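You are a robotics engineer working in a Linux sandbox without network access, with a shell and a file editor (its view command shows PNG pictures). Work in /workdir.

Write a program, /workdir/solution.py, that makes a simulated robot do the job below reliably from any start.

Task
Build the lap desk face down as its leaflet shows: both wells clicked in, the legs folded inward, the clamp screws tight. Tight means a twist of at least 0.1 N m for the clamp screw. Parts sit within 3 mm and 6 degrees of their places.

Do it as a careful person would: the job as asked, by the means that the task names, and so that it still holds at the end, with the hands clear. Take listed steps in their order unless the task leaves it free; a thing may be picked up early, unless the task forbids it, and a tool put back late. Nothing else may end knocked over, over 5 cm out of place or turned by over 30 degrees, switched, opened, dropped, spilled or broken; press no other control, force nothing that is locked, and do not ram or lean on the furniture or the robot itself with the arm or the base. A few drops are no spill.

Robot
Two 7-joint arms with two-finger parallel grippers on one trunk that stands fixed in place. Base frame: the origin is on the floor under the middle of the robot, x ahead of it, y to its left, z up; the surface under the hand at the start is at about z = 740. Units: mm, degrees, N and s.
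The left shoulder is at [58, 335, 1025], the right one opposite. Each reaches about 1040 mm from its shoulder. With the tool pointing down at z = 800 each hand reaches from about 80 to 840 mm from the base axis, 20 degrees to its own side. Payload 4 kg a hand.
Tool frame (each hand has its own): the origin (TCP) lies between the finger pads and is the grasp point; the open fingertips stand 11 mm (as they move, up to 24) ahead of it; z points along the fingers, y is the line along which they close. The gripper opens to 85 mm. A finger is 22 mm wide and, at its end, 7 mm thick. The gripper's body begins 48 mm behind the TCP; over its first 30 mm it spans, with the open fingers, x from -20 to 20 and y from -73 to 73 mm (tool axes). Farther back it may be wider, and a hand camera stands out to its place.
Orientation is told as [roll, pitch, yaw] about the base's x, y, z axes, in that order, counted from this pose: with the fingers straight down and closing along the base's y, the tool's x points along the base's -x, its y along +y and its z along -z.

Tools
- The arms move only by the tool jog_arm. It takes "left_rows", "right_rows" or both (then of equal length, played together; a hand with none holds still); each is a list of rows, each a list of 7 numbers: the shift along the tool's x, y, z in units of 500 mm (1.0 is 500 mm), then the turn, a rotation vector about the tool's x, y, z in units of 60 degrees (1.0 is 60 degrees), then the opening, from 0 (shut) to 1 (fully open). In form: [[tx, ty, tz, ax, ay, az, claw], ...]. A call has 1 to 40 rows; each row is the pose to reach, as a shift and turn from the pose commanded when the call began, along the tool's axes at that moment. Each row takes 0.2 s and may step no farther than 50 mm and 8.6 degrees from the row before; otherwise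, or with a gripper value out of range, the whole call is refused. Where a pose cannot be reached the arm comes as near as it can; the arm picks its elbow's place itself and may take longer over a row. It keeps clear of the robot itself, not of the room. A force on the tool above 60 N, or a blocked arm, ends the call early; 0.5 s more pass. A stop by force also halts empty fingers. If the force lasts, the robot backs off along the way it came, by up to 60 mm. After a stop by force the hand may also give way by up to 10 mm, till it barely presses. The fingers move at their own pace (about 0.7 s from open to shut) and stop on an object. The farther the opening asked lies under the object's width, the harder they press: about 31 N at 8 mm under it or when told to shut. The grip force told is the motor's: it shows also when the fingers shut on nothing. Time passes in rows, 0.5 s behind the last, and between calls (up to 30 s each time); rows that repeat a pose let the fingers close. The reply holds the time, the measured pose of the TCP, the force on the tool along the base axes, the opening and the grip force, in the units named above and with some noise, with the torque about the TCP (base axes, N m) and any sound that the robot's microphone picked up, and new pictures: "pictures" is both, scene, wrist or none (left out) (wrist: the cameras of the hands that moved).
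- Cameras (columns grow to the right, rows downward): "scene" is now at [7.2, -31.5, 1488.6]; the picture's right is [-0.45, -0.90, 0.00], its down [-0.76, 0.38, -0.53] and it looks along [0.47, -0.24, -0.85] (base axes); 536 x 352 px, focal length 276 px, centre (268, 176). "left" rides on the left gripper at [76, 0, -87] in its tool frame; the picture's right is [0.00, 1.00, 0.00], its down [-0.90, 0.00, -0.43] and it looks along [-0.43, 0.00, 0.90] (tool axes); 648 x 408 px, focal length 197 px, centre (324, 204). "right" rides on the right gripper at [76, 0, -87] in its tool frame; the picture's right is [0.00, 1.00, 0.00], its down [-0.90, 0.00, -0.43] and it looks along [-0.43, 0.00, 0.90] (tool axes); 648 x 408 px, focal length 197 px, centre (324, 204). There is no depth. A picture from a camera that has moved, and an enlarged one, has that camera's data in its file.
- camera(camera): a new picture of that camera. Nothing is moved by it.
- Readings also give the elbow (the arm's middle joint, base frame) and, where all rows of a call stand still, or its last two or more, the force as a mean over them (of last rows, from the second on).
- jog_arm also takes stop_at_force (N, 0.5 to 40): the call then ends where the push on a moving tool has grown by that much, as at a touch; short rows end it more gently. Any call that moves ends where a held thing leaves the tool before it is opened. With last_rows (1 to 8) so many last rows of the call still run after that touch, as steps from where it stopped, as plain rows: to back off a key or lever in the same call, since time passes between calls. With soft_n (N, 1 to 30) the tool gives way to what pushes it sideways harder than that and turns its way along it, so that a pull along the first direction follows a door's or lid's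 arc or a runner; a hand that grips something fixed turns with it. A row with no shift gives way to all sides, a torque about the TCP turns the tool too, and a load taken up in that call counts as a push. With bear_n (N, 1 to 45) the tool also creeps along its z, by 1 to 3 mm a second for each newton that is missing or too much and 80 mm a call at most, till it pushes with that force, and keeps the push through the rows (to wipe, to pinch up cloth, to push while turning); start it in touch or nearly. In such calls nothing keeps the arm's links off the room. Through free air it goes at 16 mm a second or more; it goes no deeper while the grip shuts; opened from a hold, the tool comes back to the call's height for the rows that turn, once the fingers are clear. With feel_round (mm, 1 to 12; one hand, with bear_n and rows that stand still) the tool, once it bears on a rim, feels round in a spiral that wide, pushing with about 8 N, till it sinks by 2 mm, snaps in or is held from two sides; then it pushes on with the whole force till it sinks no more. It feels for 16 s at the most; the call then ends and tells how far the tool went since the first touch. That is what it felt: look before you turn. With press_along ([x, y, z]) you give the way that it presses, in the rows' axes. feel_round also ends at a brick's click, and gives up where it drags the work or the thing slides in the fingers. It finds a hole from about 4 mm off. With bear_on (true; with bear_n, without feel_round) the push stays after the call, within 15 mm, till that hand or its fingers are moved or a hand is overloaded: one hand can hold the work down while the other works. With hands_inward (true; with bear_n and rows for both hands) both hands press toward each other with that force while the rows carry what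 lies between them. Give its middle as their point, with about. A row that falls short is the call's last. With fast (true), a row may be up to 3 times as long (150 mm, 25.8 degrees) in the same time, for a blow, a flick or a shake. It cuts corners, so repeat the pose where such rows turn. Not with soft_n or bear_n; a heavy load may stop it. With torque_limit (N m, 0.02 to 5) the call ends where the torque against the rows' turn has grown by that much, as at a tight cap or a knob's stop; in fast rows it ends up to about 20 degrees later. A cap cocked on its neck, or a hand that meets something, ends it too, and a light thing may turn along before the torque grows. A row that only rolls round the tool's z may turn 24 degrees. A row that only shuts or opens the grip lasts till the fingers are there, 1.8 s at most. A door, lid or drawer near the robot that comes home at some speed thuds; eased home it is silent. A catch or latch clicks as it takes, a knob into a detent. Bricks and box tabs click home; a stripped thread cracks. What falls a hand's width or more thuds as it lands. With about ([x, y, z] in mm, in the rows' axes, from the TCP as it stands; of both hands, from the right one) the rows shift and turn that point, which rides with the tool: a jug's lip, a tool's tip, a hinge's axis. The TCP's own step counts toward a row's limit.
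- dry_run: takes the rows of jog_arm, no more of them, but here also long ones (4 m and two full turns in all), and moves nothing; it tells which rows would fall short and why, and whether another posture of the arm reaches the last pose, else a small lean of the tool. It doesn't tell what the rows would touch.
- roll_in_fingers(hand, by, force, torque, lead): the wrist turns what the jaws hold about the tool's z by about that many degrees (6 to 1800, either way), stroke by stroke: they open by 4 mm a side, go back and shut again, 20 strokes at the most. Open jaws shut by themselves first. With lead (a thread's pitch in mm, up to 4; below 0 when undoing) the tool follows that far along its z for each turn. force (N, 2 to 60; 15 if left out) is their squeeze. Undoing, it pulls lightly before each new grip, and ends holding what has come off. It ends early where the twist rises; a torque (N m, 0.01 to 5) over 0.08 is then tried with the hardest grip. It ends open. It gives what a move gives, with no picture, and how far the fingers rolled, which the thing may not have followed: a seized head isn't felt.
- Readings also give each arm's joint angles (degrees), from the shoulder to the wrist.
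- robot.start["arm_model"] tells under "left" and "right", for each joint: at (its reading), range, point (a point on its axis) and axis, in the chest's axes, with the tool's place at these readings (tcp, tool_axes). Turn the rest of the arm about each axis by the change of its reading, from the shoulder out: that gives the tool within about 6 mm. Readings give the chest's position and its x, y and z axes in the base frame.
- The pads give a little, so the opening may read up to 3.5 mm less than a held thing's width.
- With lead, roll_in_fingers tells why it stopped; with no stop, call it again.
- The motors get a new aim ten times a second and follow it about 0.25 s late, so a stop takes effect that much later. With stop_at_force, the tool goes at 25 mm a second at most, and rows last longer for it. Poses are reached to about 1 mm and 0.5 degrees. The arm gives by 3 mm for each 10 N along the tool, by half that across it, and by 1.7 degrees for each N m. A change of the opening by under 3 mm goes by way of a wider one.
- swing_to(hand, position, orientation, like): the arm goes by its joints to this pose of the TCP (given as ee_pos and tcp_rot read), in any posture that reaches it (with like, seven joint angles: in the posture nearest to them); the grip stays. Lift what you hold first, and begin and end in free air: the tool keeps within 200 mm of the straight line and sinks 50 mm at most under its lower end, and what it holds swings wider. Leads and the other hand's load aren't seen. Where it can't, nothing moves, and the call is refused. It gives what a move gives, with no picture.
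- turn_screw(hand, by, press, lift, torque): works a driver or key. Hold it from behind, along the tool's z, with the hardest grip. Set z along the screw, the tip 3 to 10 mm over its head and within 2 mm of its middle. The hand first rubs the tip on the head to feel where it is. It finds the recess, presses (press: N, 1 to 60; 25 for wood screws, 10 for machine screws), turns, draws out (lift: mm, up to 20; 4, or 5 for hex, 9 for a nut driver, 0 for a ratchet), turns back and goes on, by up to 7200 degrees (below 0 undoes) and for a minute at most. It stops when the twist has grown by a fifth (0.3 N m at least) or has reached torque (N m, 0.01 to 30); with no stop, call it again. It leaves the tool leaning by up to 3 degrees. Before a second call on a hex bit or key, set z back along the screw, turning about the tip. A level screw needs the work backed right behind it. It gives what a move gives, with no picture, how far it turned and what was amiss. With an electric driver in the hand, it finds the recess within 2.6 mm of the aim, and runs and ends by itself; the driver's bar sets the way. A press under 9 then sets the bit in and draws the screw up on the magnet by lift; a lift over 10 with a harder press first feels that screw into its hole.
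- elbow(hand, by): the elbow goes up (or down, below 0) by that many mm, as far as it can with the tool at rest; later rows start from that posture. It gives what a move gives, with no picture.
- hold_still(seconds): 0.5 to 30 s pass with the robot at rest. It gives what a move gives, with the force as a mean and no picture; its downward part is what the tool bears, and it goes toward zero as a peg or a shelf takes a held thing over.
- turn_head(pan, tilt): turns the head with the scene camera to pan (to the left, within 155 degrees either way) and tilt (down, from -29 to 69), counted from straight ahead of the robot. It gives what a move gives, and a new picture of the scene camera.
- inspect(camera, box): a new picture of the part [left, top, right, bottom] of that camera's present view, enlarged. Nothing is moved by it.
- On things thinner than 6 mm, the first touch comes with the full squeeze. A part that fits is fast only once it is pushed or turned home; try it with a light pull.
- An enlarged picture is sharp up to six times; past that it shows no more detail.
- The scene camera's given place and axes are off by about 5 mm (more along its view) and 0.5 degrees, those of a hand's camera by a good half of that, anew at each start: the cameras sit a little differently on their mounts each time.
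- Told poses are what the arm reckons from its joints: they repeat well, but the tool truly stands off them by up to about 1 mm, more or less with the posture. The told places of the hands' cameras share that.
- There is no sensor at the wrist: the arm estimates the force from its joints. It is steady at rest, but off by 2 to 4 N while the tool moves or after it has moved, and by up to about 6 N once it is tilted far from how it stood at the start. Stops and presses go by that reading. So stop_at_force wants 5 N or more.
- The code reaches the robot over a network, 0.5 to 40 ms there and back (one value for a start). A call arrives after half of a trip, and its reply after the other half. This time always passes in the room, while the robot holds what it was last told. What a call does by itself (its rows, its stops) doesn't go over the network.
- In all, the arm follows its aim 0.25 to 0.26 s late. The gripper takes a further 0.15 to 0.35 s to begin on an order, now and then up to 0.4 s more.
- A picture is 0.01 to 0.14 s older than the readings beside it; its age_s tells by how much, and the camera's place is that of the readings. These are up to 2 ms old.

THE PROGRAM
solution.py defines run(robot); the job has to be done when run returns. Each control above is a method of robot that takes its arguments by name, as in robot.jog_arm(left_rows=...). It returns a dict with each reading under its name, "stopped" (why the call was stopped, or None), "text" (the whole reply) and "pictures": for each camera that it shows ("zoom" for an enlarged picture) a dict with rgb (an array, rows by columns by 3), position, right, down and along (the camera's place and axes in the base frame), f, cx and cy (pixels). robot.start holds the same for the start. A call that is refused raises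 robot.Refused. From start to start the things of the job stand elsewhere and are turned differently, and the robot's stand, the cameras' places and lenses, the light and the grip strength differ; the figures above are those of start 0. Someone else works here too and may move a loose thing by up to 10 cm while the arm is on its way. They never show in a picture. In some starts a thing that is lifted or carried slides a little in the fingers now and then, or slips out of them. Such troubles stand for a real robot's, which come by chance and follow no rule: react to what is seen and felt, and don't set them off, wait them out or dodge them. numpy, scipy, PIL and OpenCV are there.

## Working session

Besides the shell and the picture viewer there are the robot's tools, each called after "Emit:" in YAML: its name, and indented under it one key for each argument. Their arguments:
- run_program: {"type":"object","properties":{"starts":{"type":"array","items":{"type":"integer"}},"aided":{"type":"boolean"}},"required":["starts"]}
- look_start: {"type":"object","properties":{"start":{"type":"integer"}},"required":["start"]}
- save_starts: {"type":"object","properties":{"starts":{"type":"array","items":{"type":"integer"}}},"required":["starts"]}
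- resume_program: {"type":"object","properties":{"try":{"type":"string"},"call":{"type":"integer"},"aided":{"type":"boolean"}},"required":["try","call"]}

Start 0 reads:
t: 0.0
left_ee_pos: [530.8, 265.4, 1021.9]
left_tcp_rot: [0.0, 0.0, 0.0]
left_wrist_force: [0.0, 0.0, 0.0]
left_torque: [0.0, 0.0, 0.0]
left_finger_gap: 85.2
left_finger_force: 0.0
left_joint angles: [-19.7, 30.8, -46.1, 79.3, 22.2, 79.1, 153.5]
left_elbow: [257.1, 407.9, 1388.1]
right_ee_pos: [488.9, -237.6, 1070.3]
right_tcp_rot: [0.1, -0.1, 0.0]
right_wrist_force: [0.0, 0.0, 0.0]
right_torque: [0.0, 0.0, 0.0]
right_finger_gap: 85.2
right_finger_force: 0.0
right_joint angles: [-27.6, 31.5, -68.3, 79.3, 29.0, 88.1, 141.6]
right_elbow: [246.0, -438.0, 1387.0]
chest position: [0.1, -0.2, 1024.7]
chest axes: [[1.0, 0.0004, 0.0], [-0.0004, 1.0, 0.0], [0.0, 0.0, 1.0]]
head pan, tilt: [-26.5, 58.1]
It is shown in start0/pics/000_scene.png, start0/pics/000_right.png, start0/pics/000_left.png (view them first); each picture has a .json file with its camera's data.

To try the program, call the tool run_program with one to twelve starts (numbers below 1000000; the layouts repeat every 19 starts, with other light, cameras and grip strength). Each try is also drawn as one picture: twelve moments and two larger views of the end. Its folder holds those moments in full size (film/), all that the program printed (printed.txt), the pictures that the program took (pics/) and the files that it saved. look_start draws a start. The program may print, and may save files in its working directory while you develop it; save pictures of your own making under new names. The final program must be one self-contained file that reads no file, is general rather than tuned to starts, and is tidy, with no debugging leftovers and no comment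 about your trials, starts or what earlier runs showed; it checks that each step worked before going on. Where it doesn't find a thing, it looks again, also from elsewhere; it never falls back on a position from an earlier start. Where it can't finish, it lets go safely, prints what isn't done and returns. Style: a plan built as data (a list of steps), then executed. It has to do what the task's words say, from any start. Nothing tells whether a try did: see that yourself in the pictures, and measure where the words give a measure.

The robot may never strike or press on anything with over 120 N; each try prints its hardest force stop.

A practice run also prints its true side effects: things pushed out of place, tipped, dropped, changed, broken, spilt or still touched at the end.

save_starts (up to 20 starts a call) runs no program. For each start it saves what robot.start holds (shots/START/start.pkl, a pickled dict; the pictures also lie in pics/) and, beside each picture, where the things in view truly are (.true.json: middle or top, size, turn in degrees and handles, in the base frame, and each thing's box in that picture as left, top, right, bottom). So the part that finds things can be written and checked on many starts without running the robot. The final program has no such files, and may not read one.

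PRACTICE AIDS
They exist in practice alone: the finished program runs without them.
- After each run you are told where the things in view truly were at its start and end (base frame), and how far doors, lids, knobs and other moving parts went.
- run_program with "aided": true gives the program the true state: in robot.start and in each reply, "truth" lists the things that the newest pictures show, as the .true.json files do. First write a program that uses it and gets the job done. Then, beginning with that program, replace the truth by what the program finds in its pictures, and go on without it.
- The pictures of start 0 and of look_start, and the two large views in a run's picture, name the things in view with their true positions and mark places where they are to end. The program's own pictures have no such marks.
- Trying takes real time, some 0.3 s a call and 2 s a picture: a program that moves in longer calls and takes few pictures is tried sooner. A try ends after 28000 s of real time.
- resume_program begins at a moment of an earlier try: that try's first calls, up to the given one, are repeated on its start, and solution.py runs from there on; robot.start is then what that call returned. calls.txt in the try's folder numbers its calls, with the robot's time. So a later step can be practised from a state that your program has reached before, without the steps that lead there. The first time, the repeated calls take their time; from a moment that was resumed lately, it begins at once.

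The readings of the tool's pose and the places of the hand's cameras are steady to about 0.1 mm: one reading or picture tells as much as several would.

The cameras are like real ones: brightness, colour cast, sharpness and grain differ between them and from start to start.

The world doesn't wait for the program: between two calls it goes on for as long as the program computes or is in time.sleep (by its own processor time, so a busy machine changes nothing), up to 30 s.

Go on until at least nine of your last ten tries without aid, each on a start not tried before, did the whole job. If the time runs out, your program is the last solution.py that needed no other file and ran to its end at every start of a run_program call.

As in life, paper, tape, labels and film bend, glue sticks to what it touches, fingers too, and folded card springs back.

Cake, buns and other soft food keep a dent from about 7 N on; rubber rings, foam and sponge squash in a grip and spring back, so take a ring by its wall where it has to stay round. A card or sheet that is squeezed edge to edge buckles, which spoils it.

```bash
cd /workdir; ls -laR . | head -50; cat start0/pics/*.json; nproc; free -g; python3 -c "import cv2, scipy, numpy; print(cv2.__version__, scipy.__version__, numpy.__version__)"
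```

```text
.:
total 16
drwxr-xr-x  4 agent agent 4096 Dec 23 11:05 .
drwxr-xr-x 22 root  root  4096 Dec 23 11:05 ..
drwxr-xr-x  2 agent agent 4096 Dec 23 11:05 pics
drwxr-xr-x  3 agent agent 4096 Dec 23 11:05 start0

./pics:
total 8
drwxr-xr-x 2 agent agent 4096 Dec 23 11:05 .
drwxr-xr-x 4 agent agent 4096 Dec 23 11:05 ..

./start0:
total 12
drwxr-xr-x 3 agent agent 4096 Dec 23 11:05 .
drwxr-xr-x 4 agent agent 4096 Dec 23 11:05 ..
drwxr-xr-x 2 agent agent 4096 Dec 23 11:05 pics

./start0/pics:
total 984
drwxr-xr-x 2 agent agent   4096 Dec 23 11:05 .
drwxr-xr-x 3 agent agent   4096 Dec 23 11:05 ..
-rw-r--r-- 1 agent agent    193 Jan  1  1970 000_left.json
-rw-r--r-- 1 agent agent 355922 Jan  1  1970 000_left.png
-rw-r--r-- 1 agent agent    194 Jan  1  1970 000_right.json
-rw-r--r-- 1 agent agent 342897 Jan  1  1970 000_right.png
-rw-r--r-- 1 agent agent    194 Jan  1  1970 000_scene.json
-rw-r--r-- 1 agent agent 283937 Jan  1  1970 000_scene.png
{"position": [453.2, 266.2, 1107.9], "right": [-0.0027, 1.0, 0.0026], "down": [0.9025, 0.0013, 0.4306], "along": [0.4306, 0.0036, -0.9025], "f": 197.4, "cx": 324.0, "cy": 204.0, "age_s": 0.104}{"position": [412.3, -237.8, 1157.2], "right": [-0.0024, 1.0, 0.0027], "down": [0.9026, 0.0009, 0.4306], "along": [0.4306, 0.0035, -0.9025], "f": 197.4, "cx": 324.0, "cy": 204.0, "age_s": 0.109}{"position": [7.2, -31.5, 1488.6], "right": [-0.4461, -0.895, 0.0], "down": [-0.7602, 0.3789, -0.5277], "along": [0.4723, -0.2354, -0.8494], "f": 276.4, "cx": 268.0, "cy": 176.0, "age_s": 0.091}2
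               total        used        free      shared  buff/cache   available
Mem:               3           0           3           0           0           3
Swap:              0           0           0
4.12.0 1.16.1 2.3.5
```

View /workdir/start0/pics/000_scene.png

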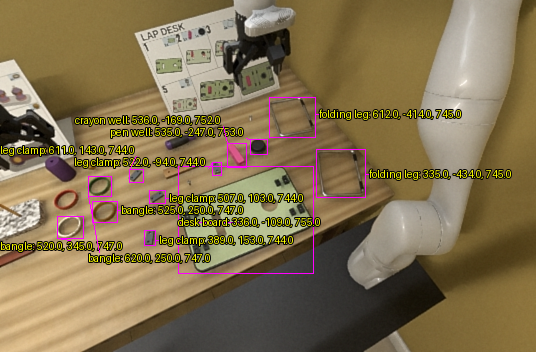

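View /workdir/start0/pics/000_right.png

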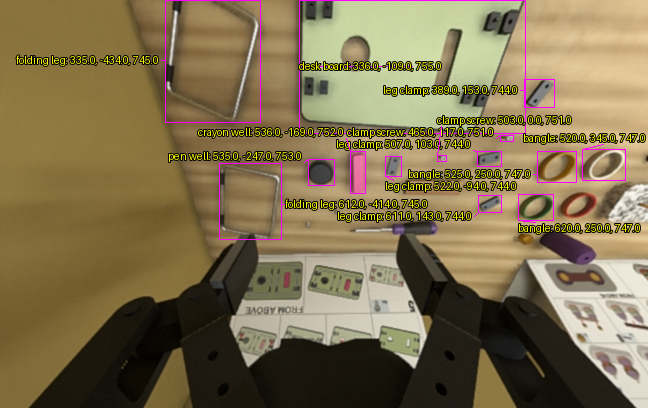

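View /workdir/start0/pics/000_left.png

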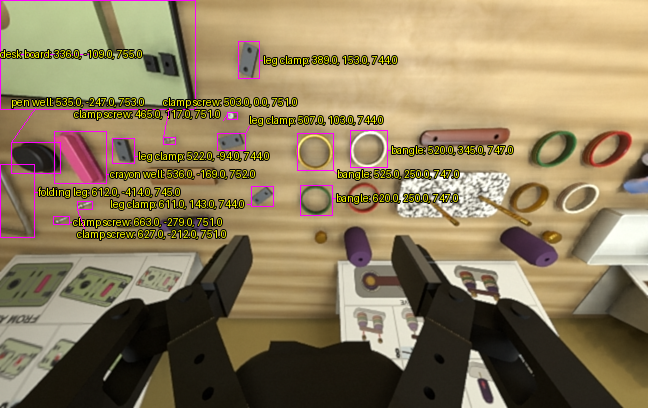

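Emit:
save_starts:
  starts: [0,1,2,3,4,5,6,7,8,9,10,11,12,13,14,15,16,17,18]

```text
shots/0: start.pkl, pics/000_scene.true.json, pics/000_right.true.json, pics/000_left.true.json
shots/1: start.pkl, pics/000_scene.true.json, pics/000_right.true.json, pics/000_left.true.json
shots/2: start.pkl, pics/000_scene.true.json, pics/000_right.true.json, pics/000_left.true.json
shots/3: start.pkl, pics/000_scene.true.json, pics/000_right.true.json, pics/000_left.true.json
shots/4: start.pkl, pics/000_scene.true.json, pics/000_right.true.json, pics/000_left.true.json
shots/5: start.pkl, pics/000_scene.true.json, pics/000_right.true.json, pics/000_left.true.json
shots/6: start.pkl, pics/000_scene.true.json, pics/000_right.true.json, pics/000_left.true.json
shots/7: start.pkl, pics/000_scene.true.json, pics/000_right.true.json, pics/000_left.true.json
shots/8: start.pkl, pics/000_scene.true.json, pics/000_right.true.json, pics/000_left.true.json
shots/9: start.pkl, pics/000_scene.true.json, pics/000_right.true.json, pics/000_left.true.json
shots/10: start.pkl, pics/000_scene.true.json, pics/000_right.true.json, pics/000_left.true.json
shots/11: start.pkl, pics/000_scene.true.json, pics/000_right.true.json, pics/000_left.true.json
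shots/12: start.pkl, pics/000_scene.true.json, pics/000_right.true.json, pics/000_left.true.json
shots/13: start.pkl, pics/000_scene.true.json, pics/000_right.true.json, pics/000_left.true.json
shots/14: start.pkl, pics/000_scene.true.json, pics/000_right.true.json, pics/000_left.true.json
shots/15: start.pkl, pics/000_scene.true.json, pics/000_right.true.json, pics/000_left.true.json
shots/16: start.pkl, pics/000_scene.true.json, pics/000_right.true.json, pics/000_left.true.json
shots/17: start.pkl, pics/000_scene.true.json, pics/000_right.true.json, pics/000_left.true.json
shots/18: start.pkl, pics/000_scene.true.json, pics/000_right.true.json, pics/000_left.true.json
```

```bash
cd /workdir; ls -R shots/0; for f in shots/0/pics/*.true.json; do echo $f; cat $f; echo; done
```

```text
shots/0:
pics
start.pkl

shots/0/pics:
000_left.json
000_left.png
000_left.true.json
000_right.json
000_right.png
000_right.true.json
000_scene.json
000_scene.png
000_scene.true.json
shots/0/pics/000_left.true.json
{"time_s": 0.0, "things": [{"name": "desk board", "centre": [336.0, -109.0, 755.0], "size": [340.0, 220.0, 30.0], "yaw": -94.0, "tilt": 0, "foot_top_z": [740.0, 770.0], "box": [0, 0, 195, 109]}, {"name": "folding leg", "centre": [335.0, -434.0, 745.0], "size": [130.0, 174.0, 10.0], "yaw": -115.0, "tilt": 0, "foot_top_z": [740.0, 750.0]}, {"name": "folding leg", "centre": [612.0, -414.0, 745.0], "size": [130.0, 174.0, 10.0], "yaw": -103.0, "tilt": 0, "foot_top_z": [740.0, 750.0], "box": [0, 164, 34, 237]}, {"name": "leg clamp", "centre": [389.0, 153.0, 744.0], "size": [40.0, 20.0, 9.0], "yaw": 158.0, "tilt": 0, "foot_top_z": [740.0, 749.0], "box": [238, 41, 259, 78]}, {"name": "leg clamp", "centre": [522.0, -94.0, 744.0], "size": [40.0, 20.0, 9.0], "yaw": -7.0, "tilt": 0, "foot_top_z":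 [740.0, 749.0], "box": [112, 138, 134, 163]}, {"name": "leg clamp", "centre": [507.0, 103.0, 744.0], "size": [40.0, 20.0, 9.0], "yaw": 104.0, "tilt": 0, "foot_top_z": [740.0, 749.0], "box": [217, 133, 245, 150]}, {"name": "leg clamp", "centre": [611.0, 143.0, 744.0], "size": [40.0, 20.0, 9.0], "yaw": -54.0, "tilt": 0, "foot_top_z": [740.0, 749.0], "box": [251, 186, 273, 206]}, {"name": "clamp screw", "centre": [465.0, 117.0, 751.0], "size": [11.0, 11.0, 21.0], "yaw": 125.0, "tilt": 0, "foot_top_z": [740.0, 761.0], "box": [227, 112, 237, 119]}, {"name": "clamp screw", "centre": [663.0, -279.0, 751.0], "size": [11.0, 11.0, 21.0], "yaw": -66.0, "tilt": 0, "foot_top_z": [740.0, 761.0], "box": [53, 216, 69, 224]}, {"name": "clamp screw", "centre": [503.0, 0.0, 751.0], "size": [11.0, 11.0, 21.0], "yaw": 69.0, "tilt": 0, "foot_top_z": [740.0, 761.0], "box": [163, 137, 175, 144]}, {"name": "clamp screw", "centre": [627.0, -212.0, 751.0], "size": [11.0, 11.0, 21.0], "yaw": 61.0, "tilt": 0, "foot_top_z": [740.0, 761.0], "box": [77, 201, 92, 209]}, {"name": "pen well", "centre": [535.0, -247.0, 753.0], "size": [56.0, 56.0, 27.0], "yaw": 98.0, "tilt": 0, "foot_top_z": [740.0, 767.0], "box": [11, 142, 60, 173]}, {"name": "crayon well", "centre": [536.0, -169.0, 752.0], "size": [32.0, 92.0, 25.0], "yaw": -85.0, "tilt": 0, "foot_top_z": [740.0, 765.0], "box": [54, 131, 106, 183]}, {"name": "bangle", "centre": [525.0, 250.0, 747.0], "size": [63.0, 61.0, 14.0], "yaw": 130.0, "tilt": 0, "foot_top_z": [740.0, 754.0], "box": [297, 133, 333, 170]}, {"name": "bangle", "centre": [520.0, 345.0, 747.0], "size": [63.0, 61.0, 14.0], "yaw": -150.0, "tilt": 0, "foot_top_z": [740.0, 754.0], "box": [350, 130, 387, 167]}, {"name": "bangle", "centre": [620.0, 250.0, 747.0], "size": [63.0, 61.0, 14.0],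 "yaw": -173.0, "tilt": 0, "foot_top_z": [740.0, 754.0], "box": [300, 185, 332, 215]}]}
shots/0/pics/000_right.true.json
{"time_s": 0.0, "things": [{"name": "desk board", "centre": [336.0, -109.0, 755.0], "size": [340.0, 220.0, 30.0], "yaw": -94.0, "tilt": 0, "foot_top_z": [740.0, 770.0], "box": [299, 0, 525, 133]}, {"name": "folding leg", "centre": [335.0, -434.0, 745.0], "size": [130.0, 174.0, 10.0], "yaw": -115.0, "tilt": 0, "foot_top_z": [740.0, 750.0], "box": [165, 0, 260, 122]}, {"name": "folding leg", "centre": [612.0, -414.0, 745.0], "size": [130.0, 174.0, 10.0], "yaw": -103.0, "tilt": 0, "foot_top_z": [740.0, 750.0], "box": [219, 163, 281, 239]}, {"name": "leg clamp", "centre": [389.0, 153.0, 744.0], "size": [40.0, 20.0, 9.0], "yaw": 158.0, "tilt": 0, "foot_top_z": [740.0, 749.0], "box": [524, 79, 554, 107]}, {"name": "leg clamp", "centre": [522.0, -94.0, 744.0], "size": [40.0, 20.0, 9.0], "yaw": -7.0, "tilt": 0, "foot_top_z": [740.0, 749.0], "box": [385, 156, 401, 176]}, {"name": "leg clamp", "centre": [507.0, 103.0, 744.0], "size": [40.0, 20.0, 9.0], "yaw": 104.0, "tilt": 0, "foot_top_z": [740.0, 749.0], "box": [477, 151, 501, 166]}, {"name": "leg clamp", "centre": [611.0, 143.0, 744.0], "size": [40.0, 20.0, 9.0], "yaw": -54.0, "tilt": 0, "foot_top_z": [740.0, 749.0], "box": [478, 195, 501, 212]}, {"name": "clamp screw", "centre": [465.0, 117.0, 751.0], "size": [11.0, 11.0, 21.0], "yaw": 125.0, "tilt": 0, "foot_top_z": [740.0, 761.0], "box": [500, 135, 513, 141]}, {"name": "clamp screw", "centre": [663.0, -279.0, 751.0], "size": [11.0, 11.0, 21.0], "yaw": -66.0, "tilt": 0, "foot_top_z": [740.0, 761.0]}, {"name": "clamp screw", "centre": [503.0, 0.0, 751.0], "size": [11.0, 11.0, 21.0], "yaw": 69.0, "tilt": 0, "foot_top_z": [740.0, 761.0], "box": [437, 155, 446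, 161]}, {"name": "clamp screw", "centre": [627.0, -212.0, 751.0], "size": [11.0, 11.0, 21.0], "yaw": 61.0, "tilt": 0, "foot_top_z": [740.0, 761.0]}, {"name": "pen well", "centre": [535.0, -247.0, 753.0], "size": [56.0, 56.0, 27.0], "yaw": 98.0, "tilt": 0, "foot_top_z": [740.0, 767.0], "box": [308, 159, 334, 185]}, {"name": "crayon well", "centre": [536.0, -169.0, 752.0], "size": [32.0, 92.0, 25.0], "yaw": -85.0, "tilt": 0, "foot_top_z": [740.0, 765.0], "box": [350, 151, 365, 193]}, {"name": "bangle", "centre": [525.0, 250.0, 747.0], "size": [63.0, 61.0, 14.0], "yaw": 130.0, "tilt": 0, "foot_top_z": [740.0, 754.0], "box": [537, 151, 576, 182]}, {"name": "bangle", "centre": [520.0, 345.0, 747.0], "size": [63.0, 61.0, 14.0], "yaw": -150.0, "tilt": 0, "foot_top_z": [740.0, 754.0], "box": [582, 149, 625, 180]}, {"name": "bangle", "centre": [620.0, 250.0, 747.0], "size": [63.0, 61.0, 14.0], "yaw": -173.0, "tilt": 0, "foot_top_z": [740.0, 754.0], "box": [518, 194, 553, 220]}]}
shots/0/pics/000_scene.true.json
{"time_s": 0.0, "things": [{"name": "desk board", "centre": [336.0, -109.0, 755.0], "size": [340.0, 220.0, 30.0], "yaw": -94.0, "tilt": 0, "foot_top_z": [740.0, 770.0], "box": [178, 166, 313, 273]}, {"name": "folding leg", "centre": [335.0, -434.0, 745.0], "size": [130.0, 174.0, 10.0], "yaw": -115.0, "tilt": 0, "foot_top_z": [740.0, 750.0], "box": [316, 149, 365, 197]}, {"name": "folding leg", "centre": [612.0, -414.0, 745.0], "size": [130.0, 174.0, 10.0], "yaw": -103.0, "tilt": 0, "foot_top_z": [740.0, 750.0], "box": [269, 97, 315, 137]}, {"name": "leg clamp", "centre": [389.0, 153.0, 744.0], "size": [40.0, 20.0, 9.0], "yaw": 158.0, "tilt": 0, "foot_top_z": [740.0, 749.0], "box": [144, 230, 155, 245]}, {"name": "leg clamp", "centre": [522.0, -94.0, 744.0], "size": [40.0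, 20.0, 9.0], "yaw": -7.0, "tilt": 0, "foot_top_z": [740.0, 749.0], "box": [212, 162, 221, 175]}, {"name": "leg clamp", "centre": [507.0, 103.0, 744.0], "size": [40.0, 20.0, 9.0], "yaw": 104.0, "tilt": 0, "foot_top_z": [740.0, 749.0], "box": [149, 190, 165, 203]}, {"name": "leg clamp", "centre": [611.0, 143.0, 744.0], "size": [40.0, 20.0, 9.0], "yaw": -54.0, "tilt": 0, "foot_top_z": [740.0, 749.0], "box": [129, 169, 143, 182]}, {"name": "clamp screw", "centre": [465.0, 117.0, 751.0], "size": [11.0, 11.0, 21.0], "yaw": 125.0, "tilt": 0, "foot_top_z": [740.0, 761.0]}, {"name": "clamp screw", "centre": [663.0, -279.0, 751.0], "size": [11.0, 11.0, 21.0], "yaw": -66.0, "tilt": 0, "foot_top_z": [740.0, 761.0]}, {"name": "clamp screw", "centre": [503.0, 0.0, 751.0], "size": [11.0, 11.0, 21.0], "yaw": 69.0, "tilt": 0, "foot_top_z": [740.0, 761.0]}, {"name": "clamp screw", "centre": [627.0, -212.0, 751.0], "size": [11.0, 11.0, 21.0], "yaw": 61.0, "tilt": 0, "foot_top_z": [740.0, 761.0]}, {"name": "pen well", "centre": [535.0, -247.0, 753.0], "size": [56.0, 56.0, 27.0], "yaw": 98.0, "tilt": 0, "foot_top_z": [740.0, 767.0], "box": [250, 139, 267, 154]}, {"name": "crayon well", "centre": [536.0, -169.0, 752.0], "size": [32.0, 92.0, 25.0], "yaw": -85.0, "tilt": 0, "foot_top_z": [740.0, 765.0], "box": [227, 143, 246, 167]}, {"name": "bangle", "centre": [525.0, 250.0, 747.0], "size": [63.0, 61.0, 14.0], "yaw": 130.0, "tilt": 0, "foot_top_z": [740.0, 754.0], "box": [92, 201, 117, 222]}, {"name": "bangle", "centre": [520.0, 345.0, 747.0], "size": [63.0, 61.0, 14.0], "yaw": -150.0, "tilt": 0, "foot_top_z": [740.0, 754.0], "box": [57, 216, 83, 238]}, {"name": "bangle", "centre": [620.0, 250.0, 747.0], "size": [63.0, 61.0, 14.0], "yaw": -173.0, "tilt": 0, "foot_top_z": [740.0, 754.0], "box":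 [88, 176, 111, 196]}]}
```

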